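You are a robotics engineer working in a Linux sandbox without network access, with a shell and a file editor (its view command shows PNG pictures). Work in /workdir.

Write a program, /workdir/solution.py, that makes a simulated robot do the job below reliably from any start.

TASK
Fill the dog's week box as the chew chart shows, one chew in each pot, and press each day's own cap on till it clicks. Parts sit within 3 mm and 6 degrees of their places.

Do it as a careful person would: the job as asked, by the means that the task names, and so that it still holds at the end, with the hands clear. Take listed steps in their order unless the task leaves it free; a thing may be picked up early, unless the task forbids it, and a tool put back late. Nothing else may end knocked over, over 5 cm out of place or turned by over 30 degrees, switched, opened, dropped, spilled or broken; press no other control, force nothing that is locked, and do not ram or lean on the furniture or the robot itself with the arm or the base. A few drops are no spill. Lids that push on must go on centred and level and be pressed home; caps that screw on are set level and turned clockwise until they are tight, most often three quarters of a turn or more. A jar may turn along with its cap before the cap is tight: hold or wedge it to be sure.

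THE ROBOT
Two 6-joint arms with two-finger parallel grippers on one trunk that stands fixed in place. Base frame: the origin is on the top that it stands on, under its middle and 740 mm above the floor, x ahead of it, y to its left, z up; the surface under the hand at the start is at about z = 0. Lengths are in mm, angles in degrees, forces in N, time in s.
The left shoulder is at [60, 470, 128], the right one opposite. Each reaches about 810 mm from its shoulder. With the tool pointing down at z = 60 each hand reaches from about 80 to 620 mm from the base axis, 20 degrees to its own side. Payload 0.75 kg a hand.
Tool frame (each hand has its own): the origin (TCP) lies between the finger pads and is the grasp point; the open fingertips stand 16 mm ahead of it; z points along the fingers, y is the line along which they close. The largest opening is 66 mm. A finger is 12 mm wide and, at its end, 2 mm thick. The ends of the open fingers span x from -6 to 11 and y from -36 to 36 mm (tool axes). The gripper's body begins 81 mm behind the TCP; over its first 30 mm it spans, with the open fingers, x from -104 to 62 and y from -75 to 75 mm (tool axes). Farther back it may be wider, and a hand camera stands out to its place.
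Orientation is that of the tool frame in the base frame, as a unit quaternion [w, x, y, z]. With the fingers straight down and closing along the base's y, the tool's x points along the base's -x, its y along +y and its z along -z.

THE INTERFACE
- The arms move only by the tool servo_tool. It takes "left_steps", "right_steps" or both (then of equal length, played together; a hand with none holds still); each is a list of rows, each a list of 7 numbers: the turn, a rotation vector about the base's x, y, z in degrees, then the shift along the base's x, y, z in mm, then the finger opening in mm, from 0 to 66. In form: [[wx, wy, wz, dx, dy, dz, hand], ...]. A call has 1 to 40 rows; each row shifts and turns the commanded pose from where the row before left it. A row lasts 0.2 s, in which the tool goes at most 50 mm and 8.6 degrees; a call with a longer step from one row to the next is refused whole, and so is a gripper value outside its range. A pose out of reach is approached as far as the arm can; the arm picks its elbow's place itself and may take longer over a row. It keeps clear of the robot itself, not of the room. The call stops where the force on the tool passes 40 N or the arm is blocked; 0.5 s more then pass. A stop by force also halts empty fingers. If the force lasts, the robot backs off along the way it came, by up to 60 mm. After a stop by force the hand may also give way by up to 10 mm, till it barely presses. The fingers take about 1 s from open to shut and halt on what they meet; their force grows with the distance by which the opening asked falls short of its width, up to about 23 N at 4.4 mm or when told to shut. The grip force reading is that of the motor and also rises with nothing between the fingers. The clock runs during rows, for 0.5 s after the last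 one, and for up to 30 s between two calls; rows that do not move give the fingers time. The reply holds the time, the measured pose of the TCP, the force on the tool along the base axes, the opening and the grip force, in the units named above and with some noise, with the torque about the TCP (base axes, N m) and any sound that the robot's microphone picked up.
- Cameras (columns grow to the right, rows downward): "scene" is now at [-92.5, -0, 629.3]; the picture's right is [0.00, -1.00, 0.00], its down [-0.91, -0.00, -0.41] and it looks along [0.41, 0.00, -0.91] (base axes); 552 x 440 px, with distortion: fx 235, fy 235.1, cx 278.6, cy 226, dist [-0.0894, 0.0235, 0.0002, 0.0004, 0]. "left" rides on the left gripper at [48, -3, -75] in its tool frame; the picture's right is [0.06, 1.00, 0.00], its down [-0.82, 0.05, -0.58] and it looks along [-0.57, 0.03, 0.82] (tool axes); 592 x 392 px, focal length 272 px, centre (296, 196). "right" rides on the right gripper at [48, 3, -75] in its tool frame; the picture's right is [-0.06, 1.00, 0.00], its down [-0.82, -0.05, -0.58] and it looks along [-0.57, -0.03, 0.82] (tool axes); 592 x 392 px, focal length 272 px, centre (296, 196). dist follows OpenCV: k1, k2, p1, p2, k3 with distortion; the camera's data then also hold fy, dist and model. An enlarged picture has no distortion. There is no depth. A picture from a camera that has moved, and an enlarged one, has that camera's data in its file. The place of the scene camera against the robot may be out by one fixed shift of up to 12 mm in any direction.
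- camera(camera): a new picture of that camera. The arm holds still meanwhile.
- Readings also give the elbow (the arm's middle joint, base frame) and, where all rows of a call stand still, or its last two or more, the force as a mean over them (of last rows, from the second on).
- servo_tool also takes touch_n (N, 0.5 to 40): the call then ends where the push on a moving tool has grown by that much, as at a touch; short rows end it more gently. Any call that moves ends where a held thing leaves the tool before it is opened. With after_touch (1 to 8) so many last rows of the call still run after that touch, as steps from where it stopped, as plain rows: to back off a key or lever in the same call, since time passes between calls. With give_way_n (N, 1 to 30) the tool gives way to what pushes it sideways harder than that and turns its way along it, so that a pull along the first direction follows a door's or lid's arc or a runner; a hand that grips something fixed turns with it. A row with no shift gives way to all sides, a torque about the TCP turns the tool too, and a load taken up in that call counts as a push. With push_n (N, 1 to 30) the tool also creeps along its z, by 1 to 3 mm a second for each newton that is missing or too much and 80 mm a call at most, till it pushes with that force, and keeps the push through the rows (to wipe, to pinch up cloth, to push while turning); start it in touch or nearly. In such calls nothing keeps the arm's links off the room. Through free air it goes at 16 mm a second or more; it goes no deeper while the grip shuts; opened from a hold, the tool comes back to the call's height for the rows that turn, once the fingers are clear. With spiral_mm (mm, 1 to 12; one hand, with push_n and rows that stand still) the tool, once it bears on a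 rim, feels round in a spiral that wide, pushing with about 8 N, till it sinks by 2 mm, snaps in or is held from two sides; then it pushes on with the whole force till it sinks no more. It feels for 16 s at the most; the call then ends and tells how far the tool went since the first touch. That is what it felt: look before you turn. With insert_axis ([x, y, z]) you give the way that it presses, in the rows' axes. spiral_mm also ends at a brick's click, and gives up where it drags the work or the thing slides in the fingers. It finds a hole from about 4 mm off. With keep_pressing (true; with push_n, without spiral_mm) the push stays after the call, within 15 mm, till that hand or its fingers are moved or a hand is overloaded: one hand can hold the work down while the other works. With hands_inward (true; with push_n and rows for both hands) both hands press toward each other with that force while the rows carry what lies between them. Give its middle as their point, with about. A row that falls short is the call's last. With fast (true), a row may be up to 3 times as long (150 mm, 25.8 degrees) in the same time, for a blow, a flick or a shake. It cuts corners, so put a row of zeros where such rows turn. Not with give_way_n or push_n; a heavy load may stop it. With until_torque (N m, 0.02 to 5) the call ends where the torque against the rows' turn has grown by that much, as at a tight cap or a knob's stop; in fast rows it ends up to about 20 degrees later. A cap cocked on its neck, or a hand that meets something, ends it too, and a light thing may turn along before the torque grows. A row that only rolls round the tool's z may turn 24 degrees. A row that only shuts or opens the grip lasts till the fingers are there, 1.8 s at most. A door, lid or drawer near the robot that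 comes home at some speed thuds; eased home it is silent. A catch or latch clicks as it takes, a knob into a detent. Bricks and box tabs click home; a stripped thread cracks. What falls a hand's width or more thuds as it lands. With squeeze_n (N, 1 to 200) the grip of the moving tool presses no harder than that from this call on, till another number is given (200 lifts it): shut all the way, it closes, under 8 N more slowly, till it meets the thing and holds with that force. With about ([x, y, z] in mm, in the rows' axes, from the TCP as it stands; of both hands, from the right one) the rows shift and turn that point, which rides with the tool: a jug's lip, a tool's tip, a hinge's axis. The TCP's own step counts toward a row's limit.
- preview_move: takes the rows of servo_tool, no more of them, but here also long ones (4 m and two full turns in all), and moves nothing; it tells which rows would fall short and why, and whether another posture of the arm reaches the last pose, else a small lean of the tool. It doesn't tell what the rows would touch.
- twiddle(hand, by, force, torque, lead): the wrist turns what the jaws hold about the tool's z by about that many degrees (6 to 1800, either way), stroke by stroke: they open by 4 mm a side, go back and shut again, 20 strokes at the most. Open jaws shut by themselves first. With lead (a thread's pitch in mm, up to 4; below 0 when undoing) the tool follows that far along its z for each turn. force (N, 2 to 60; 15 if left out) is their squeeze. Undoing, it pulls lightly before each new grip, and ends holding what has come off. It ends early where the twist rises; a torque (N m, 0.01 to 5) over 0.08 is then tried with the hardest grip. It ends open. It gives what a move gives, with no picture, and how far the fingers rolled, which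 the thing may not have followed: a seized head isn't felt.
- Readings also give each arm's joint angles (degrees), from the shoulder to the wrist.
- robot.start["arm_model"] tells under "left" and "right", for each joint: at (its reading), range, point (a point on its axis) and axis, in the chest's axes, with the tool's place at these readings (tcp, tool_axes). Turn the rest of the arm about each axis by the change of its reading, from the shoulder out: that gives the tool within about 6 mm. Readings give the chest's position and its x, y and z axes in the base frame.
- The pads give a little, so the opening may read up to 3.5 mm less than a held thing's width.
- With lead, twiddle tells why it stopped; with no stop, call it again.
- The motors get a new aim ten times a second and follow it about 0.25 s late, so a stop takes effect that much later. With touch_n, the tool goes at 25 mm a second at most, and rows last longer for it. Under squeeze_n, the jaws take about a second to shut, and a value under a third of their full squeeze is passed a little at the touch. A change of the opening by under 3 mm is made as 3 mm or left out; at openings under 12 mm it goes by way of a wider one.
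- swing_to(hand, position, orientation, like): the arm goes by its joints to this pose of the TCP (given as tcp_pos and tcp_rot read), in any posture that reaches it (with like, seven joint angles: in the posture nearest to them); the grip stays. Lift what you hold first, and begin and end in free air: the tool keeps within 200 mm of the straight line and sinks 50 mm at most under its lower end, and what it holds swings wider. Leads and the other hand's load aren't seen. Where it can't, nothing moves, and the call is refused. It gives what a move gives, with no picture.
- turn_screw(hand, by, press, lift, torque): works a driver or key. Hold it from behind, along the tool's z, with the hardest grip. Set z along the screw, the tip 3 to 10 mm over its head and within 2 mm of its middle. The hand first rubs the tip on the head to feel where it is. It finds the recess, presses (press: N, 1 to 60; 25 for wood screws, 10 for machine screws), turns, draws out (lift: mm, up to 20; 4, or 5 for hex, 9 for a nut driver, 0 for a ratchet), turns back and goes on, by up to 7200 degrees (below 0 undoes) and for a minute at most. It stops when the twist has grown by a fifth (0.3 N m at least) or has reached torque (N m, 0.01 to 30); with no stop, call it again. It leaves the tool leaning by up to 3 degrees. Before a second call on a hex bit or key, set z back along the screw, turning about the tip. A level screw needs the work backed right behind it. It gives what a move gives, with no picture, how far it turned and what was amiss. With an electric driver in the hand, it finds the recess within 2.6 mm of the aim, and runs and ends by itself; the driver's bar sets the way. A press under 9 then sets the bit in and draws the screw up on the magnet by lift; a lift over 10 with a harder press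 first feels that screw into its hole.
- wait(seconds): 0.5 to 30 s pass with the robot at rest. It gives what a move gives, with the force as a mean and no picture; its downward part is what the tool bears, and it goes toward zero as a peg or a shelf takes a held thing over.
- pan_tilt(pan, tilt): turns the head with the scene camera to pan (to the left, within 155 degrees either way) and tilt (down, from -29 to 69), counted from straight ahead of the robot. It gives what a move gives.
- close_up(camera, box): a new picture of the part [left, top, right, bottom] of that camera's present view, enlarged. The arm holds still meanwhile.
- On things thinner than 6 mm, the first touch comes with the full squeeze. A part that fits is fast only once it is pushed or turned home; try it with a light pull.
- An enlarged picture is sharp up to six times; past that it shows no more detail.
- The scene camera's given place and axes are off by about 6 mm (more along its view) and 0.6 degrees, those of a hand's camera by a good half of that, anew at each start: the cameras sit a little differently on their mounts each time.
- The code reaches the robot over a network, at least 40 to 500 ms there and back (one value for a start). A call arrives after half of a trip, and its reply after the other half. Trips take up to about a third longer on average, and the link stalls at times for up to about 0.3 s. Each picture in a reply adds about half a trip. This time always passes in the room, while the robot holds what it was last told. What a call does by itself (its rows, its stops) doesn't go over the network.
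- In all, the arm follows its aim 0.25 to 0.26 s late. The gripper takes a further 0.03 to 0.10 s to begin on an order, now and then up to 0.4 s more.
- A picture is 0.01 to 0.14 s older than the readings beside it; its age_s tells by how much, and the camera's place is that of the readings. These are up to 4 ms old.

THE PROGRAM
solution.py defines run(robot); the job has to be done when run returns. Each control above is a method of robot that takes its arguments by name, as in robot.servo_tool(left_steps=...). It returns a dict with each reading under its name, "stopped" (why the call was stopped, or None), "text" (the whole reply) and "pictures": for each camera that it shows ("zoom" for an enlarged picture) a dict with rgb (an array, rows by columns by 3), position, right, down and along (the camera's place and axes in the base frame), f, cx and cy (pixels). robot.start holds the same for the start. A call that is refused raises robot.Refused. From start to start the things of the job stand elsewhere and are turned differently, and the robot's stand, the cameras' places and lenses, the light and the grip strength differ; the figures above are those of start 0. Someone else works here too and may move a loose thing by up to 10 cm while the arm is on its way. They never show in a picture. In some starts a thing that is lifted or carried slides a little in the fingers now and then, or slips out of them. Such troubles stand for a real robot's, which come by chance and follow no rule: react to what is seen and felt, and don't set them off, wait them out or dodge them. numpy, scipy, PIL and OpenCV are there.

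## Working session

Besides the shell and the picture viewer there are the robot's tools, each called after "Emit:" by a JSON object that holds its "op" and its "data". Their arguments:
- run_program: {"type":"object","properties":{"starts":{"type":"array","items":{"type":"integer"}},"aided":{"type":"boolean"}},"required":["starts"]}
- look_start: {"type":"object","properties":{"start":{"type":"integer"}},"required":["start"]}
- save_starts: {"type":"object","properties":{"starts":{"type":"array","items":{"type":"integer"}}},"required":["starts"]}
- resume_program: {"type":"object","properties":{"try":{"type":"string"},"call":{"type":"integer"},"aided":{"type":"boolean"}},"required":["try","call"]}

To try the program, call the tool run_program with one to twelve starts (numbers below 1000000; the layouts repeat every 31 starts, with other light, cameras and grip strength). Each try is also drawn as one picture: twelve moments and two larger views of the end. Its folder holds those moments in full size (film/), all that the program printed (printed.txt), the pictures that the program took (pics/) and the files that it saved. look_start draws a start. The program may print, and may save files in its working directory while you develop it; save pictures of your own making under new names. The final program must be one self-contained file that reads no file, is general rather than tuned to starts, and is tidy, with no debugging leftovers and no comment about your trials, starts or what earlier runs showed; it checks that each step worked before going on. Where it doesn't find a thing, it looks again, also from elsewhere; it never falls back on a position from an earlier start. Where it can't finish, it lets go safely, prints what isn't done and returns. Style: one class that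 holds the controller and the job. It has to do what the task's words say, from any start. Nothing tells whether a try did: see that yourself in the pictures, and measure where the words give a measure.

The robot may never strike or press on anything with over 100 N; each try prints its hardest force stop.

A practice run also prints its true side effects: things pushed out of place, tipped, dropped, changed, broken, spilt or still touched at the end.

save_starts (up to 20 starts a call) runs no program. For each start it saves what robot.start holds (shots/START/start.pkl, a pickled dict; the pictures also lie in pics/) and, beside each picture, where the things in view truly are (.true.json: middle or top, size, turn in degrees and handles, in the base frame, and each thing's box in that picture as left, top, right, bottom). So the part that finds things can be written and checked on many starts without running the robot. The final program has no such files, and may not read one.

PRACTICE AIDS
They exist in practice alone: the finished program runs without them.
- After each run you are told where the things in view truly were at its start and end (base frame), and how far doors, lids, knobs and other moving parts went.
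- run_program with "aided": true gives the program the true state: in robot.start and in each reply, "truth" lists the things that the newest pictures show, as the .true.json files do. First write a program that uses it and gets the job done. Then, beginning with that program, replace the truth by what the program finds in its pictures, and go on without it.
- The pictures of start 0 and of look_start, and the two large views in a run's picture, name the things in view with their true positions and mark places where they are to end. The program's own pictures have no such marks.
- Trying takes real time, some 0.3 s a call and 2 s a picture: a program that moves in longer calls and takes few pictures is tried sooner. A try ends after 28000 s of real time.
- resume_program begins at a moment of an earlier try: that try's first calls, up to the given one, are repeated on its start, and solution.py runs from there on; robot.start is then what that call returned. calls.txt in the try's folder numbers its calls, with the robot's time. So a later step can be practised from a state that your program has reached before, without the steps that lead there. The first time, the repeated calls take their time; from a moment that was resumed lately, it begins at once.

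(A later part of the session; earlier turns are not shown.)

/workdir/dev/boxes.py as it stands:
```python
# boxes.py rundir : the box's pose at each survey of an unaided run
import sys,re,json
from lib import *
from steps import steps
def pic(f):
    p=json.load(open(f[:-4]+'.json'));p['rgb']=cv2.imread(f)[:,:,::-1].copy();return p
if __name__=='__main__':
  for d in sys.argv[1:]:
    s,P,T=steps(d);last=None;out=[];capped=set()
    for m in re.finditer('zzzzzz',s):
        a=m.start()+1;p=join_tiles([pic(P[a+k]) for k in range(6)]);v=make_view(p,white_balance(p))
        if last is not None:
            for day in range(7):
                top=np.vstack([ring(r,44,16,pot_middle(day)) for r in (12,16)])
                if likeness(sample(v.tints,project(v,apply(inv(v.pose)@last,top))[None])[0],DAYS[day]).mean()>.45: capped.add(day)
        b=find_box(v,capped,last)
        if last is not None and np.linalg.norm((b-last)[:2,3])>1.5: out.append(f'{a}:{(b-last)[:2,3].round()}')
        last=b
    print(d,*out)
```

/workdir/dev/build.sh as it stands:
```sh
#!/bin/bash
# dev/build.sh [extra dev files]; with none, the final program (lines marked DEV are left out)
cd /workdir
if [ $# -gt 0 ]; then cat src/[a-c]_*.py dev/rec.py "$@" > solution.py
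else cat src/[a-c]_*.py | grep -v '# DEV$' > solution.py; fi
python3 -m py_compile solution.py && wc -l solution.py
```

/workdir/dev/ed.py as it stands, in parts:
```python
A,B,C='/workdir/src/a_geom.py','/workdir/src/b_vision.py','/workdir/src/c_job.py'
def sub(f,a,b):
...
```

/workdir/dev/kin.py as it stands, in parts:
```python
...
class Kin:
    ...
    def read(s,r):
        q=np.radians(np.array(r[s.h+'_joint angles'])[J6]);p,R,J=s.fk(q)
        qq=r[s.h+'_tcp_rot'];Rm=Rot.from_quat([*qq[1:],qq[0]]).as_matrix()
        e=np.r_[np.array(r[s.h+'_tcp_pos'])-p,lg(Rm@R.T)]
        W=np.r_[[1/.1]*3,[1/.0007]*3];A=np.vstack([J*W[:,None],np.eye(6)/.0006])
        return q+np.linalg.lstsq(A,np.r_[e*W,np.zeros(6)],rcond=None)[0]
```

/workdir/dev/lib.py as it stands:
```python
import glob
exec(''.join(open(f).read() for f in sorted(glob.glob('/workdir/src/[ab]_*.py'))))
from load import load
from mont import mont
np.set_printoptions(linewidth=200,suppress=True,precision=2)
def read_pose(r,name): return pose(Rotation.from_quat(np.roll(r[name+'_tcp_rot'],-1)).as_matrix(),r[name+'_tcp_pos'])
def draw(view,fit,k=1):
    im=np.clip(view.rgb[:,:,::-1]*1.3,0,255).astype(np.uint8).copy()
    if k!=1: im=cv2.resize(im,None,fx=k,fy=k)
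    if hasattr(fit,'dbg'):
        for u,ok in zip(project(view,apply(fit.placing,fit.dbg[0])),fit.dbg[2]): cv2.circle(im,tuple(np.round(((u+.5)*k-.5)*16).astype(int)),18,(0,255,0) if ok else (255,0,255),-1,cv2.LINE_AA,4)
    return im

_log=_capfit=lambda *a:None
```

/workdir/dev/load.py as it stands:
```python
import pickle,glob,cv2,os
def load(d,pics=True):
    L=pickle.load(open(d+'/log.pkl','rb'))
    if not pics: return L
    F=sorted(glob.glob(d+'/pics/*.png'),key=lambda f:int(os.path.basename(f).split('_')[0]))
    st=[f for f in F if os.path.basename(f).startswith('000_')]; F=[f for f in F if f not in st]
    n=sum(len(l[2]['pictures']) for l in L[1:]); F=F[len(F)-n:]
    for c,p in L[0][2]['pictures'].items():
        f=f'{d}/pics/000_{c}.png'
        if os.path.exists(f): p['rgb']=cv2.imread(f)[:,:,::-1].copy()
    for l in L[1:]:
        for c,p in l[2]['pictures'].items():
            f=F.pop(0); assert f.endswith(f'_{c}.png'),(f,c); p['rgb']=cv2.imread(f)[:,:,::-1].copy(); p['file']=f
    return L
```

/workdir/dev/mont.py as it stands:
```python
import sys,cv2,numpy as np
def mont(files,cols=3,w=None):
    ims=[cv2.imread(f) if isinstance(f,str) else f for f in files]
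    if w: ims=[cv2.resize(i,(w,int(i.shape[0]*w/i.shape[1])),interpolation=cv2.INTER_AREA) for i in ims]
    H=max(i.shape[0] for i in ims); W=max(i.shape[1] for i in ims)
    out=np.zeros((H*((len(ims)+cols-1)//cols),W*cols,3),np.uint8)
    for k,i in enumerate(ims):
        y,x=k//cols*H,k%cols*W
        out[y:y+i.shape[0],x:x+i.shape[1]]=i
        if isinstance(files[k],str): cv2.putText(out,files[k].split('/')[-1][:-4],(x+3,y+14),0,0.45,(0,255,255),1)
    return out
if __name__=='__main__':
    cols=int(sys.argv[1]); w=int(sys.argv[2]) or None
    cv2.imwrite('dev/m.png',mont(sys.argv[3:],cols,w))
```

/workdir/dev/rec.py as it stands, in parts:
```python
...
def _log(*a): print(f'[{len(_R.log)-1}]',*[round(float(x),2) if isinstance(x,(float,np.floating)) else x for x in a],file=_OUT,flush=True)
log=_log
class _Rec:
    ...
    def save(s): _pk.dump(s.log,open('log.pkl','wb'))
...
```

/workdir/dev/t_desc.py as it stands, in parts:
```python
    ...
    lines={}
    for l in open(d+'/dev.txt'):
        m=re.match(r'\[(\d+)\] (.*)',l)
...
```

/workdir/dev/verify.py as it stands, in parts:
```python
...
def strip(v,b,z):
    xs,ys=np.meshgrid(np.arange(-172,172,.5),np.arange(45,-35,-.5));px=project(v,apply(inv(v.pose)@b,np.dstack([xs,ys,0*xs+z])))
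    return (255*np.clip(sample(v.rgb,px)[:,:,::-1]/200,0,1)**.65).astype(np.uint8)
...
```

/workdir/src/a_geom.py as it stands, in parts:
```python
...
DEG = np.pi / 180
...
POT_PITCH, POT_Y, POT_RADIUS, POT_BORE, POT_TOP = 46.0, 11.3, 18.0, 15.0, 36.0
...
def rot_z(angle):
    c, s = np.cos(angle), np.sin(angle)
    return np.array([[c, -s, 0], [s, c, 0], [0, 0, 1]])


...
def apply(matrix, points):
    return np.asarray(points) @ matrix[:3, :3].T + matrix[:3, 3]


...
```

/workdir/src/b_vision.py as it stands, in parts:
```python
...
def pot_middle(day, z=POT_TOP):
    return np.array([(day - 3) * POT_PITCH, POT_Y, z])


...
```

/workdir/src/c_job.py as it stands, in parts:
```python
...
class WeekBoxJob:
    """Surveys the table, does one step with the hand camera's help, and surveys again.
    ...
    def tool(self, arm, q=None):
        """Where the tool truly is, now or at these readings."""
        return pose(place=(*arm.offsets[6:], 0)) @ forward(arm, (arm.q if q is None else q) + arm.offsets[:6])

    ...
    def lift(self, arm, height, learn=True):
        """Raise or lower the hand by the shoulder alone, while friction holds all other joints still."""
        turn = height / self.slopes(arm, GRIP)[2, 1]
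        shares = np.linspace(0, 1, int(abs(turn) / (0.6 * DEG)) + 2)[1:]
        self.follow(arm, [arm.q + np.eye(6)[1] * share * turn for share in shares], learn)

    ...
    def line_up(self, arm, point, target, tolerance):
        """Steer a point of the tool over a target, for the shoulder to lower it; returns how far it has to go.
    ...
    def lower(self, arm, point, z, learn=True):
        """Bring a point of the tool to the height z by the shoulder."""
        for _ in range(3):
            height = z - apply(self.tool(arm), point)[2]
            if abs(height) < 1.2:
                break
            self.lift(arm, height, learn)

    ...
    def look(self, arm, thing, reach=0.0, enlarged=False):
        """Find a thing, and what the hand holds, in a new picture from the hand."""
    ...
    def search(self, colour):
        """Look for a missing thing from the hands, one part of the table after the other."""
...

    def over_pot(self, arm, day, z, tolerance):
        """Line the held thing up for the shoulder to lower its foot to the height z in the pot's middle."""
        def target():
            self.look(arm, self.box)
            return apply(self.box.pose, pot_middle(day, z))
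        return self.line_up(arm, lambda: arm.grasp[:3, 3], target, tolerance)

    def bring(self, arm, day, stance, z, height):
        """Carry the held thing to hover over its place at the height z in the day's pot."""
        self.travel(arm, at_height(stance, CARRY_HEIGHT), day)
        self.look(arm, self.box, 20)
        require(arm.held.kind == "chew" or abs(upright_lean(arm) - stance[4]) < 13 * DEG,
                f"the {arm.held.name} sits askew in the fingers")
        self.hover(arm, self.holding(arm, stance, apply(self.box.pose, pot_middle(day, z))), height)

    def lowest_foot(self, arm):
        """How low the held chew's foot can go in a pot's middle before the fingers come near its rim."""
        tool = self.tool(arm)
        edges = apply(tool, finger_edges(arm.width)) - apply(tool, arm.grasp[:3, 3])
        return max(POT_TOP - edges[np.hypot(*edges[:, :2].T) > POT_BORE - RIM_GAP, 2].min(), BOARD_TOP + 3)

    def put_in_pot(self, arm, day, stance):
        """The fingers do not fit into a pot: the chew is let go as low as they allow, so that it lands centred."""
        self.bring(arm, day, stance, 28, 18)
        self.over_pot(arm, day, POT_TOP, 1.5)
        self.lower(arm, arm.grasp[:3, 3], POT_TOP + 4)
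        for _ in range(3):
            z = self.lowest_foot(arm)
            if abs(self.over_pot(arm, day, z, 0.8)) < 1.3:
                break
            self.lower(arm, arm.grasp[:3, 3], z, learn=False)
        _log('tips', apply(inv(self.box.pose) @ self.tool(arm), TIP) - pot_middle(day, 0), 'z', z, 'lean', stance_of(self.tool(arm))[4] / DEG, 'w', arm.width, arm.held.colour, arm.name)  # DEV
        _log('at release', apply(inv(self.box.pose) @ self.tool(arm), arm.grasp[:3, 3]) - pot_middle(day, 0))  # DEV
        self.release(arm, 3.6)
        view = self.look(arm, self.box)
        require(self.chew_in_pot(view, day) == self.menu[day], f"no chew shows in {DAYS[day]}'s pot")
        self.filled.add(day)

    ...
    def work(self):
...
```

```bash
cd /workdir; cat dev/ed.py; python3 - <<'E'
s=open('src/c_job.py').read()
a=s.index("    def over_pot(self");b=s.index("    def bring(self")
s=s[:a]+'''    def over_pot(self, arm, day, z, tolerance, slack=0.0):
        """Line the held thing up for the shoulder to lower its foot to the height z in the pot's middle.

        Returns how far it has to go. A foot that is less than slack above z is lined up at the height that it has.
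        """
        def target():
            self.look(arm, self.box)
            foot = (self.tool(arm) @ arm.grasp)[2, 3]
            return apply(self.box.pose, pot_middle(day, foot if foot < z + slack else z))
        return self.line_up(arm, lambda: arm.grasp[:3, 3], target, tolerance)

'''+s[b:]
a=s.index("        self.lower(arm, arm.grasp[:3, 3], POT_TOP + 4)\n");b=s.index("        _log('tips'")
s=s[:a]+'''        self.lower(arm, arm.grasp[:3, 3], POT_TOP + 4)
        for tries_left in range(4, -1, -1):
            z = self.lowest_foot(arm)
            height = self.over_pot(arm, day, z, 0.8, 2.5 if tries_left else np.inf)
            if height < 1:
                break
            self.lift(arm, -height)
'''+s[b:]
open('src/c_job.py','w').write(s)
E
cat > dev/exp_fill.py <<'E'

def run(robot):
    robot=_Rec(robot);t=_time.time();job=WeekBoxJob(robot)
    try:
        plain=job.next_step
        job.next_step=lambda a:(lambda s:s if s and s[0]==job.fill else None)(plain(a))
        job.work()
    except Exception: log('CRASH',_tb.format_exc());print(_tb.format_exc()[-600:])
    finally: log('END calls',len(robot.log),'real',_time.time()-t,'sim',job.reply['time_s']);robot.save();_pk.dump(_FITS,open('fits.pkl','wb'))
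E
sed -n '/def over_pot/,/def put_on_pot/p' src/c_job.py; dev/build.sh dev/exp_fill.py
```

```text
A,B,C='/workdir/src/a_geom.py','/workdir/src/b_vision.py','/workdir/src/c_job.py'
def sub(f,a,b):
    s=open(f).read();assert s.count(a)==1,(f,a[:60],s.count(a));open(f,'w').write(s.replace(a,b))
def between(f,a,b,new):
    s=open(f).read();assert s.count(a)==1,(f,a[:60],s.count(a));i=s.index(a);j=s.index(b,i) if b else len(s);open(f,'w').write(s[:i]+new+s[j:])
    def over_pot(self, arm, day, z, tolerance, slack=0.0):
        """Line the held thing up for the shoulder to lower its foot to the height z in the pot's middle.

        Returns how far it has to go. A foot that is less than slack above z is lined up at the height that it has.
        """
        def target():
            self.look(arm, self.box)
            foot = (self.tool(arm) @ arm.grasp)[2, 3]
            return apply(self.box.pose, pot_middle(day, foot if foot < z + slack else z))
        return self.line_up(arm, lambda: arm.grasp[:3, 3], target, tolerance)

    def bring(self, arm, day, stance, z, height):
        """Carry the held thing to hover over its place at the height z in the day's pot."""
        self.travel(arm, at_height(stance, CARRY_HEIGHT), day)
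        self.look(arm, self.box, 20)
        require(arm.held.kind == "chew" or abs(upright_lean(arm) - stance[4]) < 13 * DEG,
                f"the {arm.held.name} sits askew in the fingers")
        self.hover(arm, self.holding(arm, stance, apply(self.box.pose, pot_middle(day, z))), height)

    def lowest_foot(self, arm):
        """How low the held chew's foot can go in a pot's middle before the fingers come near its rim."""
        tool = self.tool(arm)
        edges = apply(tool, finger_edges(arm.width)) - apply(tool, arm.grasp[:3, 3])
        return max(POT_TOP - edges[np.hypot(*edges[:, :2].T) > POT_BORE - RIM_GAP, 2].min(), BOARD_TOP + 3)

    def put_in_pot(self, arm, day, stance):
        """The fingers do not fit into a pot: the chew is let go as low as they allow, so that it lands centred."""
        self.bring(arm, day, stance, 28, 18)
        self.over_pot(arm, day, POT_TOP, 1.5)
        self.lower(arm, arm.grasp[:3, 3], POT_TOP + 4)
        for tries_left in range(4, -1, -1):
            z = self.lowest_foot(arm)
            height = self.over_pot(arm, day, z, 0.8, 2.5 if tries_left else np.inf)
            if height < 1:
                break
            self.lift(arm, -height)
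        _log('tips', apply(inv(self.box.pose) @ self.tool(arm), TIP) - pot_middle(day, 0), 'z', z, 'lean', stance_of(self.tool(arm))[4] / DEG, 'w', arm.width, arm.held.colour, arm.name)  # DEV
        _log('at release', apply(inv(self.box.pose) @ self.tool(arm), arm.grasp[:3, 3]) - pot_middle(day, 0))  # DEV
        self.release(arm, 3.6)
        view = self.look(arm, self.box)
        require(self.chew_in_pot(view, day) == self.menu[day], f"no chew shows in {DAYS[day]}'s pot")
        self.filled.add(day)

    def put_on_pot(self, arm, day, stance):
1682 solution.py
```

Emit:
{"op": "run_program", "data": {"starts": [65,231,228,232,58,230,224,225,229,212,215,223], "aided": true}}

```text
start 65: the program ran to its end; ended at 462 s after 307 calls; force stops 0; side effects: none; picture: runs/029_start65/film.png
truly, at the start (base frame, mm): week box middle [299.0, 76.0, 18.0], turned -89.0 degrees; flea chew middle [228.0, 442.0, 12.0], turned -79.0 degrees; joint chew middle [270.0, 422.0, 12.0], turned -54.0 degrees; skin chew middle [216.0, 496.0, 12.0], turned -29.0 degrees; joint chew middle [258.0, 476.0, 12.0], turned -4.0 degrees; joint chew middle [310.0, 407.0, 12.0], turned 21.0 degrees; skin chew middle [237.0, 388.0, 12.0], turned 46.0 degrees; joint chew middle [293.0, 505.0, 12.0], turned 71.0 degrees; sunday cap middle [316.0, -238.0, 8.0], turned -49.0 degrees; monday cap middle [263.0, -339.0, 8.0], turned 10.0 degrees; tuesday cap middle [425.0, 31.0, 8.0], turned -161.0 degrees; wednesday cap middle [585.0, -221.0, 8.0], turned 160.0 degrees; thursday cap middle [142.0, -111.0, 8.0], turned -22.0 degrees; friday cap middle [489.0, -135.0, 8.0], turned 77.0 degrees; saturday cap middle [154.0, 23.0, 8.0], turned 68.0 degrees; chew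 dish middle [264.0, 449.0, 6.0], turned -79.0 degrees
truly, at the end (base frame, mm): week box middle [300.0, 76.0, 18.0], turned -90.0 degrees; flea chew middle [310.0, 214.0, 22.0], turned -104.0 degrees; joint chew middle [311.0, 76.0, 22.0], turned -99.0 degrees; skin chew middle [311.0, 122.0, 22.0], turned -120.0 degrees; joint chew middle [311.0, 168.0, 22.0], turned -80.0 degrees; joint chew middle [312.0, -61.0, 22.0], turned -23.0 degrees; skin chew middle [312.0, -16.0, 22.0], turned 0.0 degrees; joint chew middle [312.0, 31.0, 22.0], turned -6.0 degrees; sunday cap middle [316.0, -238.0, 8.0], turned -49.0 degrees; monday cap middle [263.0, -339.0, 8.0], turned 10.0 degrees; tuesday cap middle [425.0, 31.0, 8.0], turned -161.0 degrees; wednesday cap middle [585.0, -221.0, 8.0], turned 160.0 degrees; thursday cap middle [142.0, -111.0, 8.0], turned -22.0 degrees; friday cap middle [489.0, -135.0, 8.0], turned 77.0 degrees; saturday cap middle [154.0, 23.0, 8.0], turned 68.0 degrees; chew dish middle [264.0, 449.0, 6.0], turned -79.0 degrees
Not done: sunday's cap, monday's cap, tuesday's cap, wednesday's cap, thursday's cap, friday's cap, saturday's cap.

start 231: the program ran to its end; ended at 635 s after 352 calls; force stops 0; side effects: none; picture: runs/029_start231/film.png
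truly, at the start (base frame, mm): week box middle [328.0, -33.0, 18.0], turned -93.0 degrees; flea chew middle [205.0, 302.0, 12.0], turned -118.0 degrees; joint chew middle [224.0, 260.0, 12.0], turned -93.0 degrees; skin chew middle [229.0, 352.0, 12.0], turned -68.0 degrees; joint chew middle [250.0, 310.0, 12.0], turned -43.0 degrees; joint chew middle [246.0, 223.0, 12.0], turned -18.0 degrees; skin chew middle [177.0, 255.0, 12.0], turned 7.0 degrees; joint chew middle [295.0, 311.0, 12.0], turned 32.0 degrees; sunday cap middle [461.0, 0.0, 8.0], turned 170.0 degrees; monday cap middle [248.0, -414.0, 8.0], turned 59.0 degrees; tuesday cap middle [329.0, -371.0, 8.0], turned 160.0 degrees; wednesday cap middle [402.0, -324.0, 8.0], turned 46.0 degrees; thursday cap middle [163.0, -22.0, 8.0], turned -75.0 degrees; friday cap middle [459.0, -138.0, 8.0], turned 28.0 degrees; saturday cap middle [301.0, -267.0, 8.0], turned -131.0 degrees; chew dish middle [237.0, 285.0, 6.0], turned -118.0 degrees
truly, at the end (base frame, mm): week box middle [328.0, -34.0, 18.0], turned -93.0 degrees; flea chew middle [347.0, 104.0, 22.0], turned -108.0 degrees; joint chew middle [345.0, 58.0, 22.0], turned -114.0 degrees; skin chew middle [343.0, 12.0, 22.0], turned -123.0 degrees; joint chew middle [337.0, -79.0, 22.0], turned 3.0 degrees; joint chew middle [340.0, -35.0, 22.0], turned -87.0 degrees; skin chew middle [335.0, -127.0, 22.0], turned -3.0 degrees; joint chew middle [332.0, -172.0, 22.0], turned -43.0 degrees; sunday cap middle [461.0, 0.0, 8.0], turned 170.0 degrees; monday cap middle [248.0, -414.0, 8.0], turned 59.0 degrees; tuesday cap middle [329.0, -371.0, 8.0], turned 160.0 degrees; wednesday cap middle [402.0, -324.0, 8.0], turned 46.0 degrees; thursday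 cap middle [163.0, -22.0, 8.0], turned -75.0 degrees; friday cap middle [459.0, -138.0, 8.0], turned 28.0 degrees; saturday cap middle [301.0, -267.0, 8.0], turned -131.0 degrees; chew dish middle [237.0, 285.0, 6.0], turned -118.0 degrees
Trying again: the joint chew is not where it was.
Not done: sunday's cap, monday's cap, tuesday's cap, wednesday's cap, thursday's cap, friday's cap, saturday's cap.

start 228: the program ran to its end; ended at 486 s after 294 calls; force stops 0; side effects: none; picture: runs/029_start228/film.png
truly, at the start (base frame, mm): week box middle [283.0, 198.0, 18.0], turned 171.0 degrees; flea chew middle [295.0, 447.0, 12.0], turned -73.0 degrees; joint chew middle [338.0, 431.0, 12.0], turned -48.0 degrees; skin chew middle [277.0, 499.0, 12.0], turned -23.0 degrees; joint chew middle [321.0, 484.0, 12.0], turned 2.0 degrees; joint chew middle [380.0, 421.0, 12.0], turned 27.0 degrees; skin chew middle [309.0, 394.0, 12.0], turned 52.0 degrees; joint chew middle [352.0, 517.0, 12.0], turned 77.0 degrees; sunday cap middle [328.0, -237.0, 8.0], turned 129.0 degrees; monday cap middle [257.0, -157.0, 8.0], turned -141.0 degrees; tuesday cap middle [244.0, 14.0, 8.0], turned -48.0 degrees; wednesday cap middle [93.0, -246.0, 8.0], turned 163.0 degrees; thursday cap middle [417.0, 50.0, 8.0], turned -82.0 degrees; friday cap middle [566.0, -200.0, 8.0], turned 140.0 degrees; saturday cap middle [461.0, -102.0, 8.0], turned -143.0 degrees; chew dish middle [329.0, 458.0, 6.0], turned -73.0 degrees
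truly, at the end (base frame, mm): week box middle [283.0, 197.0, 18.0], turned 170.0 degrees; flea chew middle [417.0, 163.0, 22.0], turned -100.0 degrees; joint chew middle [373.0, 173.0, 22.0], turned -76.0 degrees; skin chew middle [190.0, 202.0, 22.0], turned -55.0 degrees; joint chew middle [281.0, 186.0, 22.0], turned -48.0 degrees; joint chew middle [235.0, 195.0, 22.0], turned -18.0 degrees; skin chew middle [327.0, 178.0, 22.0], turned 20.0 degrees; joint chew middle [144.0, 209.0, 22.0], turned 10.0 degrees; sunday cap middle [328.0, -237.0, 8.0], turned 129.0 degrees; monday cap middle [257.0, -157.0, 8.0], turned -141.0 degrees; tuesday cap middle [244.0, 14.0, 8.0], turned -48.0 degrees; wednesday cap middle [93.0, -246.0, 8.0], turned 163.0 degrees; thursday cap middle [417.0, 50.0, 8.0], turned -82.0 degrees; friday cap middle [566.0, -200.0, 8.0], turned 140.0 degrees; saturday cap middle [461.0, -102.0, 8.0], turned -143.0 degrees; chew dish middle [329.0, 458.0, 6.0], turned -73.0 degrees
Not done: sunday's cap, monday's cap, tuesday's cap, wednesday's cap, thursday's cap, friday's cap, saturday's cap.

start 232: the program ran to its end; ended at 631 s after 370 calls; force stops 0; side effects: none; picture: runs/029_start232/film.png
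truly, at the start (base frame, mm): week box middle [330.0, -37.0, 18.0], turned 91.0 degrees; flea chew middle [171.0, 274.0, 12.0], turned -81.0 degrees; joint chew middle [212.0, 252.0, 12.0], turned -56.0 degrees; skin chew middle [160.0, 328.0, 12.0], turned -31.0 degrees; joint chew middle [202.0, 307.0, 12.0], turned -6.0 degrees; joint chew middle [252.0, 237.0, 12.0], turned 19.0 degrees; skin chew middle [178.0, 219.0, 12.0], turned 44.0 degrees; joint chew middle [237.0, 335.0, 12.0], turned 69.0 degrees; sunday cap middle [206.0, 64.0, 8.0], turned -7.0 degrees; monday cap middle [290.0, -381.0, 8.0], turned -175.0 degrees; tuesday cap middle [169.0, -374.0, 8.0], turned -146.0 degrees; wednesday cap middle [167.0, -558.0, 8.0], turned 23.0 degrees; thursday cap middle [170.0, -37.0, 8.0], turned 171.0 degrees; friday cap middle [580.0, -309.0, 8.0], turned 20.0 degrees; saturday cap middle [184.0, -126.0, 8.0], turned 50.0 degrees; chew dish middle [207.0, 280.0, 6.0], turned -81.0 degrees
truly, at the end (base frame, mm): week box middle [330.0, -37.0, 18.0], turned 91.0 degrees; flea chew middle [319.0, -177.0, 22.0], turned -79.0 degrees; joint chew middle [318.0, -37.0, 22.0], turned -52.0 degrees; skin chew middle [316.0, 54.0, 22.0], turned -60.0 degrees; joint chew middle [316.0, 101.0, 22.0], turned -21.0 degrees; joint chew middle [321.0, -129.0, 22.0], turned -7.0 degrees; skin chew middle [319.0, -83.0, 22.0], turned 61.0 degrees; joint chew middle [317.0, 9.0, 22.0], turned 9.0 degrees; sunday cap middle [206.0, 64.0, 8.0], turned -7.0 degrees; monday cap middle [290.0, -381.0, 8.0], turned -175.0 degrees; tuesday cap middle [169.0, -374.0, 8.0], turned -146.0 degrees; wednesday cap middle [167.0, -558.0, 8.0], turned 23.0 degrees; thursday cap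 middle [170.0, -37.0, 8.0], turned 171.0 degrees; friday cap middle [580.0, -309.0, 8.0], turned 20.0 degrees; saturday cap middle [184.0, -126.0, 8.0], turned 50.0 degrees; chew dish middle [207.0, 280.0, 6.0], turned -81.0 degrees
Trying again: the skin chew is not where it was.
Not done: sunday's cap, monday's cap, tuesday's cap, wednesday's cap, thursday's cap, friday's cap, saturday's cap.

start 58: the program ran to its end; ended at 625 s after 365 calls; force stops 0; side effects: none; picture: runs/029_start58/film.png
truly, at the start (base frame, mm): week box middle [321.0, -81.0, 18.0], turned -84.0 degrees; flea chew middle [179.0, 264.0, 12.0], turned -124.0 degrees; joint chew middle [194.0, 220.0, 12.0], turned -99.0 degrees; skin chew middle [208.0, 310.0, 12.0], turned -74.0 degrees; joint chew middle [225.0, 267.0, 12.0], turned -49.0 degrees; joint chew middle [213.0, 181.0, 12.0], turned -24.0 degrees; skin chew middle [147.0, 219.0, 12.0], turned 1.0 degrees; joint chew middle [269.0, 263.0, 12.0], turned 26.0 degrees; sunday cap middle [272.0, -333.0, 8.0], turned 173.0 degrees; monday cap middle [172.0, -119.0, 8.0], turned 141.0 degrees; tuesday cap middle [170.0, -312.0, 8.0], turned 82.0 degrees; wednesday cap middle [488.0, -344.0, 8.0], turned -58.0 degrees; thursday cap middle [443.0, -258.0, 8.0], turned -49.0 degrees; friday cap middle [82.0, -150.0, 8.0], turned -126.0 degrees; saturday cap middle [447.0, -512.0, 8.0], turned 165.0 degrees; chew dish middle [209.0, 244.0, 6.0], turned -124.0 degrees
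truly, at the end (base frame, mm): week box middle [321.0, -80.0, 18.0], turned -84.0 degrees; flea chew middle [317.0, 58.0, 22.0], turned -112.0 degrees; joint chew middle [333.0, -78.0, 22.0], turned -61.0 degrees; skin chew middle [344.0, -170.0, 22.0], turned -129.0 degrees; joint chew middle [323.0, 13.0, 22.0], turned -90.0 degrees; joint chew middle [348.0, -216.0, 22.0], turned -76.0 degrees; skin chew middle [327.0, -33.0, 22.0], turned -8.0 degrees; joint chew middle [338.0, -125.0, 22.0], turned -45.0 degrees; sunday cap middle [272.0, -333.0, 8.0], turned 173.0 degrees; monday cap middle [172.0, -119.0, 8.0], turned 141.0 degrees; tuesday cap middle [170.0, -312.0, 8.0], turned 82.0 degrees; wednesday cap middle [488.0, -344.0, 8.0], turned -58.0 degrees; thursday cap middle [443.0, -258.0, 8.0], turned -49.0 degrees; friday cap middle [82.0, -150.0, 8.0], turned -126.0 degrees; saturday cap middle [447.0, -512.0, 8.0], turned 165.0 degrees; chew dish middle [209.0, 244.0, 6.0], turned -124.0 degrees
Not done: sunday's cap, monday's cap, tuesday's cap, wednesday's cap, thursday's cap, friday's cap, saturday's cap.

start 230: the program ran to its end; ended at 686 s after 362 calls; force stops 0; side effects: none; picture: runs/029_start230/film.png
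truly, at the start (base frame, mm): week box middle [332.0, -46.0, 18.0], turned 101.0 degrees; flea chew middle [146.0, 282.0, 12.0], turned -99.0 degrees; joint chew middle [178.0, 249.0, 12.0], turned -74.0 degrees; skin chew middle [152.0, 337.0, 12.0], turned -49.0 degrees; joint chew middle [186.0, 304.0, 12.0], turned -24.0 degrees; joint chew middle [212.0, 222.0, 12.0], turned 1.0 degrees; skin chew middle [136.0, 228.0, 12.0], turned 26.0 degrees; joint chew middle [228.0, 320.0, 12.0], turned 51.0 degrees; sunday cap middle [29.0, -336.0, 8.0], turned -6.0 degrees; monday cap middle [202.0, -363.0, 8.0], turned -5.0 degrees; tuesday cap middle [175.0, -113.0, 8.0], turned -16.0 degrees; wednesday cap middle [486.0, -404.0, 8.0], turned -80.0 degrees; thursday cap middle [276.0, -318.0, 8.0], turned 5.0 degrees; friday cap middle [347.0, -302.0, 8.0], turned 175.0 degrees; saturday cap middle [387.0, -460.0, 8.0], turned -160.0 degrees; chew chart middle [591.0, 30.0, 133.0], turned -105.0 degrees
truly, at the end (base frame, mm): week box middle [332.0, -44.0, 18.0], turned 101.0 degrees; flea chew middle [348.0, -183.0, 22.0], turned -169.0 degrees; joint chew middle [321.0, -47.0, 22.0], turned -74.0 degrees; skin chew middle [302.0, 43.0, 22.0], turned -65.0 degrees; joint chew middle [294.0, 89.0, 22.0], turned -42.0 degrees; joint chew middle [339.0, -137.0, 22.0], turned -76.0 degrees; skin chew middle [330.0, -92.0, 22.0], turned 12.0 degrees; joint chew middle [311.0, -2.0, 22.0], turned 3.0 degrees; sunday cap middle [29.0, -336.0, 8.0], turned -6.0 degrees; monday cap middle [202.0, -363.0, 8.0], turned -5.0 degrees; tuesday cap middle [175.0, -113.0, 8.0], turned -16.0 degrees; wednesday cap middle [486.0, -404.0, 8.0], turned -80.0 degrees; thursday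 cap middle [276.0, -318.0, 8.0], turned 5.0 degrees; friday cap middle [347.0, -302.0, 8.0], turned 175.0 degrees; saturday cap middle [387.0, -460.0, 8.0], turned -160.0 degrees; chew dish middle [182.0, 277.0, 6.0], turned -99.0 degrees
Not done: sunday's cap, monday's cap, tuesday's cap, wednesday's cap, thursday's cap, friday's cap, saturday's cap.

start 224: the program ran to its end; ended at 587 s after 352 calls; force stops 0; side effects: none; picture: runs/029_start224/film.png
truly, at the start (base frame, mm): week box middle [252.0, -60.0, 18.0], turned 80.0 degrees; flea chew middle [290.0, 297.0, 12.0], turned -95.0 degrees; joint chew middle [324.0, 266.0, 12.0], turned -70.0 degrees; skin chew middle [293.0, 352.0, 12.0], turned -45.0 degrees; joint chew middle [328.0, 322.0, 12.0], turned -20.0 degrees; joint chew middle [359.0, 241.0, 12.0], turned 5.0 degrees; skin chew middle [283.0, 242.0, 12.0], turned 30.0 degrees; joint chew middle [369.0, 340.0, 12.0], turned 55.0 degrees; sunday cap middle [412.0, -552.0, 8.0], turned -17.0 degrees; monday cap middle [435.0, -429.0, 8.0], turned -13.0 degrees; tuesday cap middle [115.0, -66.0, 8.0], turned -150.0 degrees; wednesday cap middle [285.0, -420.0, 8.0], turned 116.0 degrees; thursday cap middle [382.0, -195.0, 8.0], turned 149.0 degrees; friday cap middle [385.0, -89.0, 8.0], turned 161.0 degrees; saturday cap middle [79.0, -299.0, 8.0], turned 141.0 degrees; chew chart middle [536.0, -85.0, 133.0], turned -89.0 degrees
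truly, at the end (base frame, mm): week box middle [253.0, -58.0, 18.0], turned 80.0 degrees; flea chew middle [217.0, -191.0, 22.0], turned -161.0 degrees; joint chew middle [242.0, -56.0, 22.0], turned -93.0 degrees; skin chew middle [258.0, 34.0, 22.0], turned -71.0 degrees; joint chew middle [266.0, 79.0, 22.0], turned -62.0 degrees; joint chew middle [225.0, -146.0, 22.0], turned -34.0 degrees; skin chew middle [233.0, -100.0, 22.0], turned -71.0 degrees; joint chew middle [250.0, -11.0, 22.0], turned -17.0 degrees; sunday cap middle [412.0, -552.0, 8.0], turned -17.0 degrees; monday cap middle [435.0, -429.0, 8.0], turned -13.0 degrees; tuesday cap middle [115.0, -66.0, 8.0], turned -150.0 degrees; wednesday cap middle [285.0, -420.0, 8.0], turned 116.0 degrees; thursday cap middle [382.0, -195.0, 8.0], turned 149.0 degrees; friday cap middle [385.0, -89.0, 8.0], turned 161.0 degrees; saturday cap middle [79.0, -299.0, 8.0], turned 141.0 degrees; chew dish middle [326.0, 294.0, 6.0], turned -95.0 degrees
Trying again: the flea chew is not where it was.
Not done: sunday's cap, monday's cap, tuesday's cap, wednesday's cap, thursday's cap, friday's cap, saturday's cap.

start 225: the program ran to its end; ended at 622 s after 357 calls; force stops 0; side effects: none; picture: runs/029_start225/film.png
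truly, at the start (base frame, mm): week box middle [284.0, -73.0, 18.0], turned -95.0 degrees; flea chew middle [227.0, 224.0, 12.0], turned -72.0 degrees; joint chew middle [271.0, 209.0, 12.0], turned -47.0 degrees; skin chew middle [208.0, 275.0, 12.0], turned -22.0 degrees; joint chew middle [252.0, 262.0, 12.0], turned 3.0 degrees; joint chew middle [313.0, 200.0, 12.0], turned 28.0 degrees; skin chew middle [243.0, 171.0, 12.0], turned 53.0 degrees; joint chew middle [282.0, 295.0, 12.0], turned 78.0 degrees; sunday cap middle [159.0, 56.0, 8.0], turned 94.0 degrees; monday cap middle [405.0, -116.0, 8.0], turned 171.0 degrees; tuesday cap middle [269.0, -340.0, 8.0], turned 49.0 degrees; wednesday cap middle [407.0, -248.0, 8.0], turned 89.0 degrees; thursday cap middle [111.0, -251.0, 8.0], turned 114.0 degrees; friday cap middle [479.0, -396.0, 8.0], turned -113.0 degrees; saturday cap middle [161.0, -90.0, 8.0], turned -134.0 degrees; chew dish middle [261.0, 235.0, 6.0], turned -72.0 degrees
truly, at the end (base frame, mm): week box middle [285.0, -73.0, 18.0], turned -95.0 degrees; flea chew middle [307.0, 65.0, 22.0], turned -110.0 degrees; joint chew middle [303.0, 19.0, 22.0], turned -67.0 degrees; skin chew middle [289.0, -165.0, 22.0], turned -64.0 degrees; joint chew middle [296.0, -74.0, 22.0], turned 31.0 degrees; joint chew middle [286.0, -212.0, 22.0], turned -38.0 degrees; skin chew middle [300.0, -28.0, 22.0], turned -4.0 degrees; joint chew middle [293.0, -119.0, 22.0], turned -13.0 degrees; sunday cap middle [159.0, 56.0, 8.0], turned 94.0 degrees; monday cap middle [405.0, -116.0, 8.0], turned 171.0 degrees; tuesday cap middle [269.0, -340.0, 8.0], turned 49.0 degrees; wednesday cap middle [407.0, -248.0, 8.0], turned 89.0 degrees; thursday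 cap middle [111.0, -251.0, 8.0], turned 114.0 degrees; friday cap middle [479.0, -396.0, 8.0], turned -113.0 degrees; saturday cap middle [161.0, -90.0, 8.0], turned -134.0 degrees; chew dish middle [261.0, 235.0, 6.0], turned -72.0 degrees
Not done: sunday's cap, monday's cap, tuesday's cap, wednesday's cap, thursday's cap, friday's cap, saturday's cap.

start 229: the program ran to its end; ended at 805 s after 403 calls; force stops 0; side effects: none; picture: runs/029_start229/film.png
truly, at the start (base frame, mm): week box middle [394.0, -124.0, 18.0], turned 86.0 degrees; flea chew middle [158.0, 299.0, 12.0], turned -126.0 degrees; joint chew middle [171.0, 255.0, 12.0], turned -101.0 degrees; skin chew middle [189.0, 345.0, 12.0], turned -76.0 degrees; joint chew middle [203.0, 301.0, 12.0], turned -51.0 degrees; joint chew middle [188.0, 215.0, 12.0], turned -26.0 degrees; skin chew middle [124.0, 256.0, 12.0], turned -1.0 degrees; joint chew middle [248.0, 296.0, 12.0], turned 24.0 degrees; sunday cap middle [245.0, -48.0, 8.0], turned -37.0 degrees; monday cap middle [591.0, -301.0, 8.0], turned 150.0 degrees; tuesday cap middle [255.0, -193.0, 8.0], turned -131.0 degrees; wednesday cap middle [434.0, -351.0, 8.0], turned 133.0 degrees; thursday cap middle [256.0, -342.0, 8.0], turned -56.0 degrees; friday cap middle [182.0, -132.0, 8.0], turned -107.0 degrees; saturday cap middle [104.0, -342.0, 8.0], turned -4.0 degrees; chew dish middle [187.0, 278.0, 6.0], turned -126.0 degrees
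truly, at the end (base frame, mm): week box middle [394.0, -125.0, 18.0], turned 86.0 degrees; flea chew middle [374.0, -262.0, 22.0], turned 175.0 degrees; joint chew middle [386.0, -78.0, 22.0], turned -133.0 degrees; skin chew middle [389.0, -32.0, 22.0], turned 161.0 degrees; joint chew middle [393.0, 13.0, 22.0], turned -70.0 degrees; joint chew middle [377.0, -216.0, 22.0], turned -75.0 degrees; skin chew middle [379.0, -170.0, 22.0], turned -66.0 degrees; joint chew middle [382.0, -125.0, 22.0], turned -56.0 degrees; sunday cap middle [245.0, -48.0, 8.0], turned -37.0 degrees; monday cap middle [591.0, -301.0, 8.0], turned 150.0 degrees; tuesday cap middle [255.0, -193.0, 8.0], turned -131.0 degrees; wednesday cap middle [434.0, -351.0, 8.0], turned 133.0 degrees; thursday cap middle [256.0, -342.0, 8.0], turned -56.0 degrees; friday cap middle [182.0, -132.0, 8.0], turned -107.0 degrees; saturday cap middle [104.0, -342.0, 8.0], turned -4.0 degrees; chew dish middle [187.0, 278.0, 6.0], turned -126.0 degrees
Not done: sunday's cap, monday's cap, tuesday's cap, wednesday's cap, thursday's cap, friday's cap, saturday's cap.

start 212: the program ran to its end; ended at 575 s after 343 calls; force stops 0; side effects: none; picture: runs/029_start212/film.png
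truly, at the start (base frame, mm): week box middle [328.0, -15.0, 18.0], turned 124.0 degrees; flea chew middle [236.0, 278.0, 12.0], turned -86.0 degrees; joint chew middle [275.0, 252.0, 12.0], turned -61.0 degrees; skin chew middle [230.0, 333.0, 12.0], turned -36.0 degrees; joint chew middle [270.0, 308.0, 12.0], turned -11.0 degrees; joint chew middle [313.0, 233.0, 12.0], turned 14.0 degrees; skin chew middle [238.0, 223.0, 12.0], turned 39.0 degrees; joint chew middle [307.0, 333.0, 12.0], turned 64.0 degrees; sunday cap middle [347.0, -274.0, 8.0], turned 91.0 degrees; monday cap middle [296.0, -438.0, 8.0], turned -86.0 degrees; tuesday cap middle [314.0, -352.0, 8.0], turned -81.0 degrees; wednesday cap middle [503.0, -250.0, 8.0], turned -58.0 degrees; thursday cap middle [115.0, -152.0, 8.0], turned 4.0 degrees; friday cap middle [382.0, -427.0, 8.0], turned 40.0 degrees; saturday cap middle [208.0, -385.0, 8.0], turned -150.0 degrees; chew dish middle [272.0, 280.0, 6.0], turned -86.0 degrees
truly, at the end (base frame, mm): week box middle [328.0, -16.0, 18.0], turned 124.0 degrees; joint chew middle [318.0, -22.0, 22.0], turned -70.0 degrees; skin chew middle [268.0, 54.0, 22.0], turned -53.0 degrees; joint chew middle [243.0, 92.0, 22.0], turned -49.0 degrees; joint chew middle [370.0, -99.0, 22.0], turned -45.0 degrees; skin chew middle [344.0, -61.0, 22.0], turned 5.0 degrees; joint chew middle [293.0, 15.0, 22.0], turned 10.0 degrees; sunday cap middle [347.0, -274.0, 8.0], turned 91.0 degrees; monday cap middle [296.0, -438.0, 8.0], turned -86.0 degrees; tuesday cap middle [314.0, -352.0, 8.0], turned -81.0 degrees; wednesday cap middle [503.0, -250.0, 8.0], turned -58.0 degrees; thursday cap middle [115.0, -152.0, 8.0], turned 4.0 degrees; friday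 cap middle [382.0, -427.0, 8.0], turned 40.0 degrees; saturday cap middle [208.0, -385.0, 8.0], turned -150.0 degrees; chew dish middle [272.0, 280.0, 6.0], turned -86.0 degrees
Not done: sunday's cap, monday's cap, tuesday's cap, wednesday's cap, thursday's cap, friday's cap, saturday's cap.

start 215: the program ran to its end; ended at 625 s after 359 calls; force stops 0; side effects: none; picture: runs/029_start215/film.png
truly, at the start (base frame, mm): week box middle [352.0, -33.0, 18.0], turned -80.0 degrees; flea chew middle [187.0, 300.0, 12.0], turned -77.0 degrees; joint chew middle [230.0, 281.0, 12.0], turned -52.0 degrees; skin chew middle [173.0, 353.0, 12.0], turned -27.0 degrees; joint chew middle [216.0, 336.0, 12.0], turned -2.0 degrees; joint chew middle [271.0, 269.0, 12.0], turned 23.0 degrees; skin chew middle [198.0, 246.0, 12.0], turned 48.0 degrees; joint chew middle [249.0, 366.0, 12.0], turned 73.0 degrees; sunday cap middle [436.0, -297.0, 8.0], turned -125.0 degrees; monday cap middle [278.0, -388.0, 8.0], turned 102.0 degrees; tuesday cap middle [227.0, 74.0, 8.0], turned -67.0 degrees; wednesday cap middle [206.0, -191.0, 8.0], turned -122.0 degrees; thursday cap middle [253.0, -308.0, 8.0], turned -74.0 degrees; friday cap middle [180.0, -354.0, 8.0], turned -25.0 degrees; saturday cap middle [171.0, -70.0, 8.0], turned -63.0 degrees; chew chart middle [585.0, 29.0, 133.0], turned -93.0 degrees
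truly, at the end (base frame, mm): week box middle [355.0, -30.0, 18.0], turned -80.0 degrees; flea chew middle [341.0, 109.0, 22.0], turned -95.0 degrees; joint chew middle [375.0, -73.0, 22.0], turned -117.0 degrees; skin chew middle [358.0, 18.0, 22.0], turned -50.0 degrees; joint chew middle [349.0, 62.0, 22.0], turned 37.0 degrees; joint chew middle [389.0, -165.0, 22.0], turned -56.0 degrees; skin chew middle [383.0, -118.0, 22.0], turned -4.0 degrees; joint chew middle [364.0, -29.0, 22.0], turned -10.0 degrees; sunday cap middle [436.0, -297.0, 8.0], turned -125.0 degrees; monday cap middle [278.0, -388.0, 8.0], turned 102.0 degrees; tuesday cap middle [227.0, 74.0, 8.0], turned -67.0 degrees; wednesday cap middle [206.0, -191.0, 8.0], turned -122.0 degrees; thursday cap middle [253.0, -308.0, 8.0], turned -74.0 degrees; friday cap middle [180.0, -354.0, 8.0], turned -25.0 degrees; saturday cap middle [171.0, -70.0, 8.0], turned -63.0 degrees; chew dish middle [222.0, 308.0, 6.0], turned -77.0 degrees
Not done: sunday's cap, monday's cap, tuesday's cap, wednesday's cap, thursday's cap, friday's cap, saturday's cap.

start 223: the program ran to its end; ended at 452 s after 296 calls; force stops 0; side effects: none; picture: runs/029_start223/film.png
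truly, at the start (base frame, mm): week box middle [273.0, 35.0, 18.0], turned -90.0 degrees; flea chew middle [237.0, 364.0, 12.0], turned -87.0 degrees; joint chew middle [275.0, 338.0, 12.0], turned -62.0 degrees; skin chew middle [232.0, 419.0, 12.0], turned -37.0 degrees; joint chew middle [271.0, 394.0, 12.0], turned -12.0 degrees; joint chew middle [313.0, 318.0, 12.0], turned 13.0 degrees; skin chew middle [237.0, 309.0, 12.0], turned 38.0 degrees; joint chew middle [309.0, 418.0, 12.0], turned 63.0 degrees; sunday cap middle [381.0, -234.0, 8.0], turned 7.0 degrees; monday cap middle [94.0, -20.0, 8.0], turned -112.0 degrees; tuesday cap middle [387.0, -331.0, 8.0], turned -13.0 degrees; wednesday cap middle [222.0, -205.0, 8.0], turned -154.0 degrees; thursday cap middle [161.0, 114.0, 8.0], turned 157.0 degrees; friday cap middle [376.0, 40.0, 8.0], turned 3.0 degrees; saturday cap middle [137.0, -217.0, 8.0], turned -29.0 degrees; chew dish middle [272.0, 366.0, 6.0], turned -87.0 degrees
truly, at the end (base frame, mm): week box middle [274.0, 35.0, 18.0], turned -90.0 degrees; flea chew middle [286.0, 173.0, 22.0], turned -105.0 degrees; joint chew middle [286.0, 35.0, 22.0], turned -95.0 degrees; skin chew middle [285.0, 81.0, 22.0], turned -60.0 degrees; joint chew middle [285.0, 125.0, 22.0], turned -69.0 degrees; joint chew middle [286.0, -11.0, 22.0], turned -34.0 degrees; skin chew middle [285.0, -57.0, 22.0], turned 0.0 degrees; joint chew middle [285.0, -102.0, 22.0], turned -38.0 degrees; sunday cap middle [381.0, -234.0, 8.0], turned 7.0 degrees; monday cap middle [94.0, -20.0, 8.0], turned -112.0 degrees; tuesday cap middle [387.0, -331.0, 8.0], turned -13.0 degrees; wednesday cap middle [222.0, -205.0, 8.0], turned -154.0 degrees; thursday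 cap middle [161.0, 114.0, 8.0], turned 157.0 degrees; friday cap middle [376.0, 40.0, 8.0], turned 3.0 degrees; saturday cap middle [137.0, -217.0, 8.0], turned -29.0 degrees; chew dish middle [272.0, 366.0, 6.0], turned -87.0 degrees
Not done: sunday's cap, monday's cap, tuesday's cap, wednesday's cap, thursday's cap, friday's cap, saturday's cap.
```

```bash
cd /workdir; python3 dev/t_inpot.py runs/029_start*/ 2>&1 | tail -14 | cut -c1-200; cp dev/inpot.pkl dev/inpot29.pkl; grep -H "at release" runs/029_start*/dev.txt | sed 's/runs\/029_start//; s/\/dev.txt//' | python3 -c "
import sys,re,numpy as np
R=[]
for l in sys.stdin:
    v=np.array(re.search(r'release \[(.*)\]',l)[1].split(),float);R.append(v)
    if np.hypot(*v[:2])>1.2 or v[2]>26: print(l.strip())
R=np.array(R);print(len(R),R.mean(0),R.std(0),np.percentile(R[:,2],[0,10,50,90,100]))"
```

```text
83 offset pct [1.25 1.72 2.43 2.84 3.35] >3: 4 >2.5: 8
vs truth [ 0.13 -0.54] [1.06 1.2 ]
029_start212/ 335 6 [-1.5 -3. ] [-0.93 -1.22] 0.95
029_start215/ 224 3 [ 2.75 -1.75] [ 0.58 -2.26] 0.93
029_start228/ 246 1 [-2.25 -2.25] [-0.97 -2.31] 0.92
029_start212/ 176 2 [-3.   0.5] [-0.25  0.6 ] 0.92
029_start225/ 226 3 [2.25 1.75] [-0.05  0.74] 0.9
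029_start223/ 249 1 [2.75 0.5 ] [ 2.  -0.3] 0.94
029_start229/ 395 6 [-1.5  -2.25] [-0.41 -0.68] 0.95
029_start212/ 263 4 [-2.5 -1. ] [-1.29 -0.45] 0.88
212:[172] at release [-0.2   0.24 27.16]
212:[223] at release [-0.01  0.3  27.21]
215:[182] at release [ 0.03  0.21 26.17]
230:[230] at release [-0.31 -0.67 26.07]
232:[358] at release [-0.7   0.08 26.45]
58:[225] at release [-0.64  0.22 26.28]
84 [-0.04928571  0.06892857 23.89559524] [0.38987723 0.36052217 1.59646362] [20.12  21.607 24.07  25.664 27.21 ]
```

```bash
cd /workdir; cat > dev/t_truth.py <<'E'
# t_truth.py rundirs : chews against their pots from the true places; the box's turn is refined within its rounding
import sys
from lib import *
A=[];M=[]
for d in sys.argv[1:]:
    L=load(d,False);T=None
    for l in L[::-1]:
        t=l[2].get('truth') or []
        if sum(x['name'].endswith('chew') and x['centre'][2]==22 for x in t)>=6 and any(x['name']=='week box' for x in t): T=t;break
    B=[t for t in T if t['name']=='week box'][0];C=np.array([t['centre'][:2] for t in T if t['name'].endswith('chew') and t['centre'][2]==22],float)
    def off(y):
        p=(C-B['centre'][:2])@rot_z(y*DEG)[:2,:2];return p-np.c_[np.round(p[:,0]/46)*46,np.full(len(p),11.3)]
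    y=min(B['yaw']+np.linspace(-.5,.5,11),key=lambda y:(off(y)**2).sum());o=off(y);A+=list(o);M.append(o.mean(0))
    print(d[5:],len(o),'mean',o.mean(0),'r',np.sort(np.hypot(*o.T))[::-1])
A=np.array(A);r=np.hypot(*A.T);print(len(A),'mean',A.mean(0),'sd',A.std(0),'pct',np.percentile(r,[50,90,95,100]),'run means sd',np.std(M,0))
E
cd dev; python3 t_truth.py ../runs/029_start*/ 2>&1 | cut -c1-200; cd ..; python3 dev/t_inpot2.py dev/inpot29.pkl
```

```text
ns/029_start212/ 7 mean [-0.37 -0.05] r [1.22 0.94 0.67 0.62 0.59 0.53 0.34]
ns/029_start215/ 7 mean [-0.1  -0.54] r [2.35 1.96 1.36 0.99 0.8  0.78 0.73]
ns/029_start223/ 7 mean [0.12 0.13] r [2.03 1.02 0.78 0.7  0.46 0.38 0.14]
ns/029_start224/ 7 mean [0.04 0.33] r [1.34 1.11 0.72 0.69 0.53 0.34 0.12]
ns/029_start225/ 7 mean [-0.46 -0.02] r [1.32 1.27 0.82 0.78 0.6  0.29 0.13]
ns/029_start228/ 7 mean [ 0.25 -0.68] r [2.59 1.73 1.09 1.04 0.56 0.25 0.2 ]
ns/029_start229/ 7 mean [-0.05 -0.13] r [1.06 0.99 0.67 0.61 0.53 0.44 0.37]
ns/029_start230/ 7 mean [-0.71  0.36] r [1.5  1.2  1.19 0.77 0.67 0.59 0.36]
ns/029_start231/ 7 mean [-0.5   0.55] r [1.56 1.4  1.05 0.87 0.85 0.82 0.45]
ns/029_start232/ 7 mean [-0.24  0.71] r [2.62 1.5  1.   0.87 0.72 0.57 0.46]
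ns/029_start58/ 7 mean [0.06 0.63] r [1.36 1.23 1.06 0.81 0.56 0.22 0.03]
ns/029_start65/ 7 mean [-0.21 -0.01] r [1.   0.95 0.35 0.34 0.31 0.1  0.08]
84 mean [-0.18  0.1 ] sd [0.66 0.73] pct [0.77 1.47 1.92 2.62] run means sd [0.28 0.42]
all [0.99 0.23] [0.76 0.92]
left flea 7 [ 0.73 -0.19] [0.5  0.58]
left joint 34 [1.15 0.66] [0.79 1.03]
left skin 17 [1.34 0.59] [0.62 0.57]
right flea 5 [ 0.42 -0.44] [1.   0.33]
right joint 14 [ 0.55 -0.51] [0.55 0.43]
right skin 6 [ 0.93 -0.41] [0.56 0.33]
lean -40 6 61 [0.83 0.22] [0.65 0.96]
lean 6 16 15 [1.39 0.16] [0.72 0.88]
lean 16 40 7 [1.53 0.55] [1.11 0.47]
roll -0.336812245749783 0.9061280376345949 0.1900039770598965
leave-one-out by run+arm [0.75 0.79]
[ 0  0  0  1  0  0 10 17 14 18 15  3  3  0  1  1  0]
[ 0  0  0  0  0  1  0  3 13 11 27 20  3  3  2  0  0]
pic-truth [1.04 0.34] [0.77 1.04] common sd [np.float64(0.6), np.float64(0.6)] truth sd [0.85 0.98]
```

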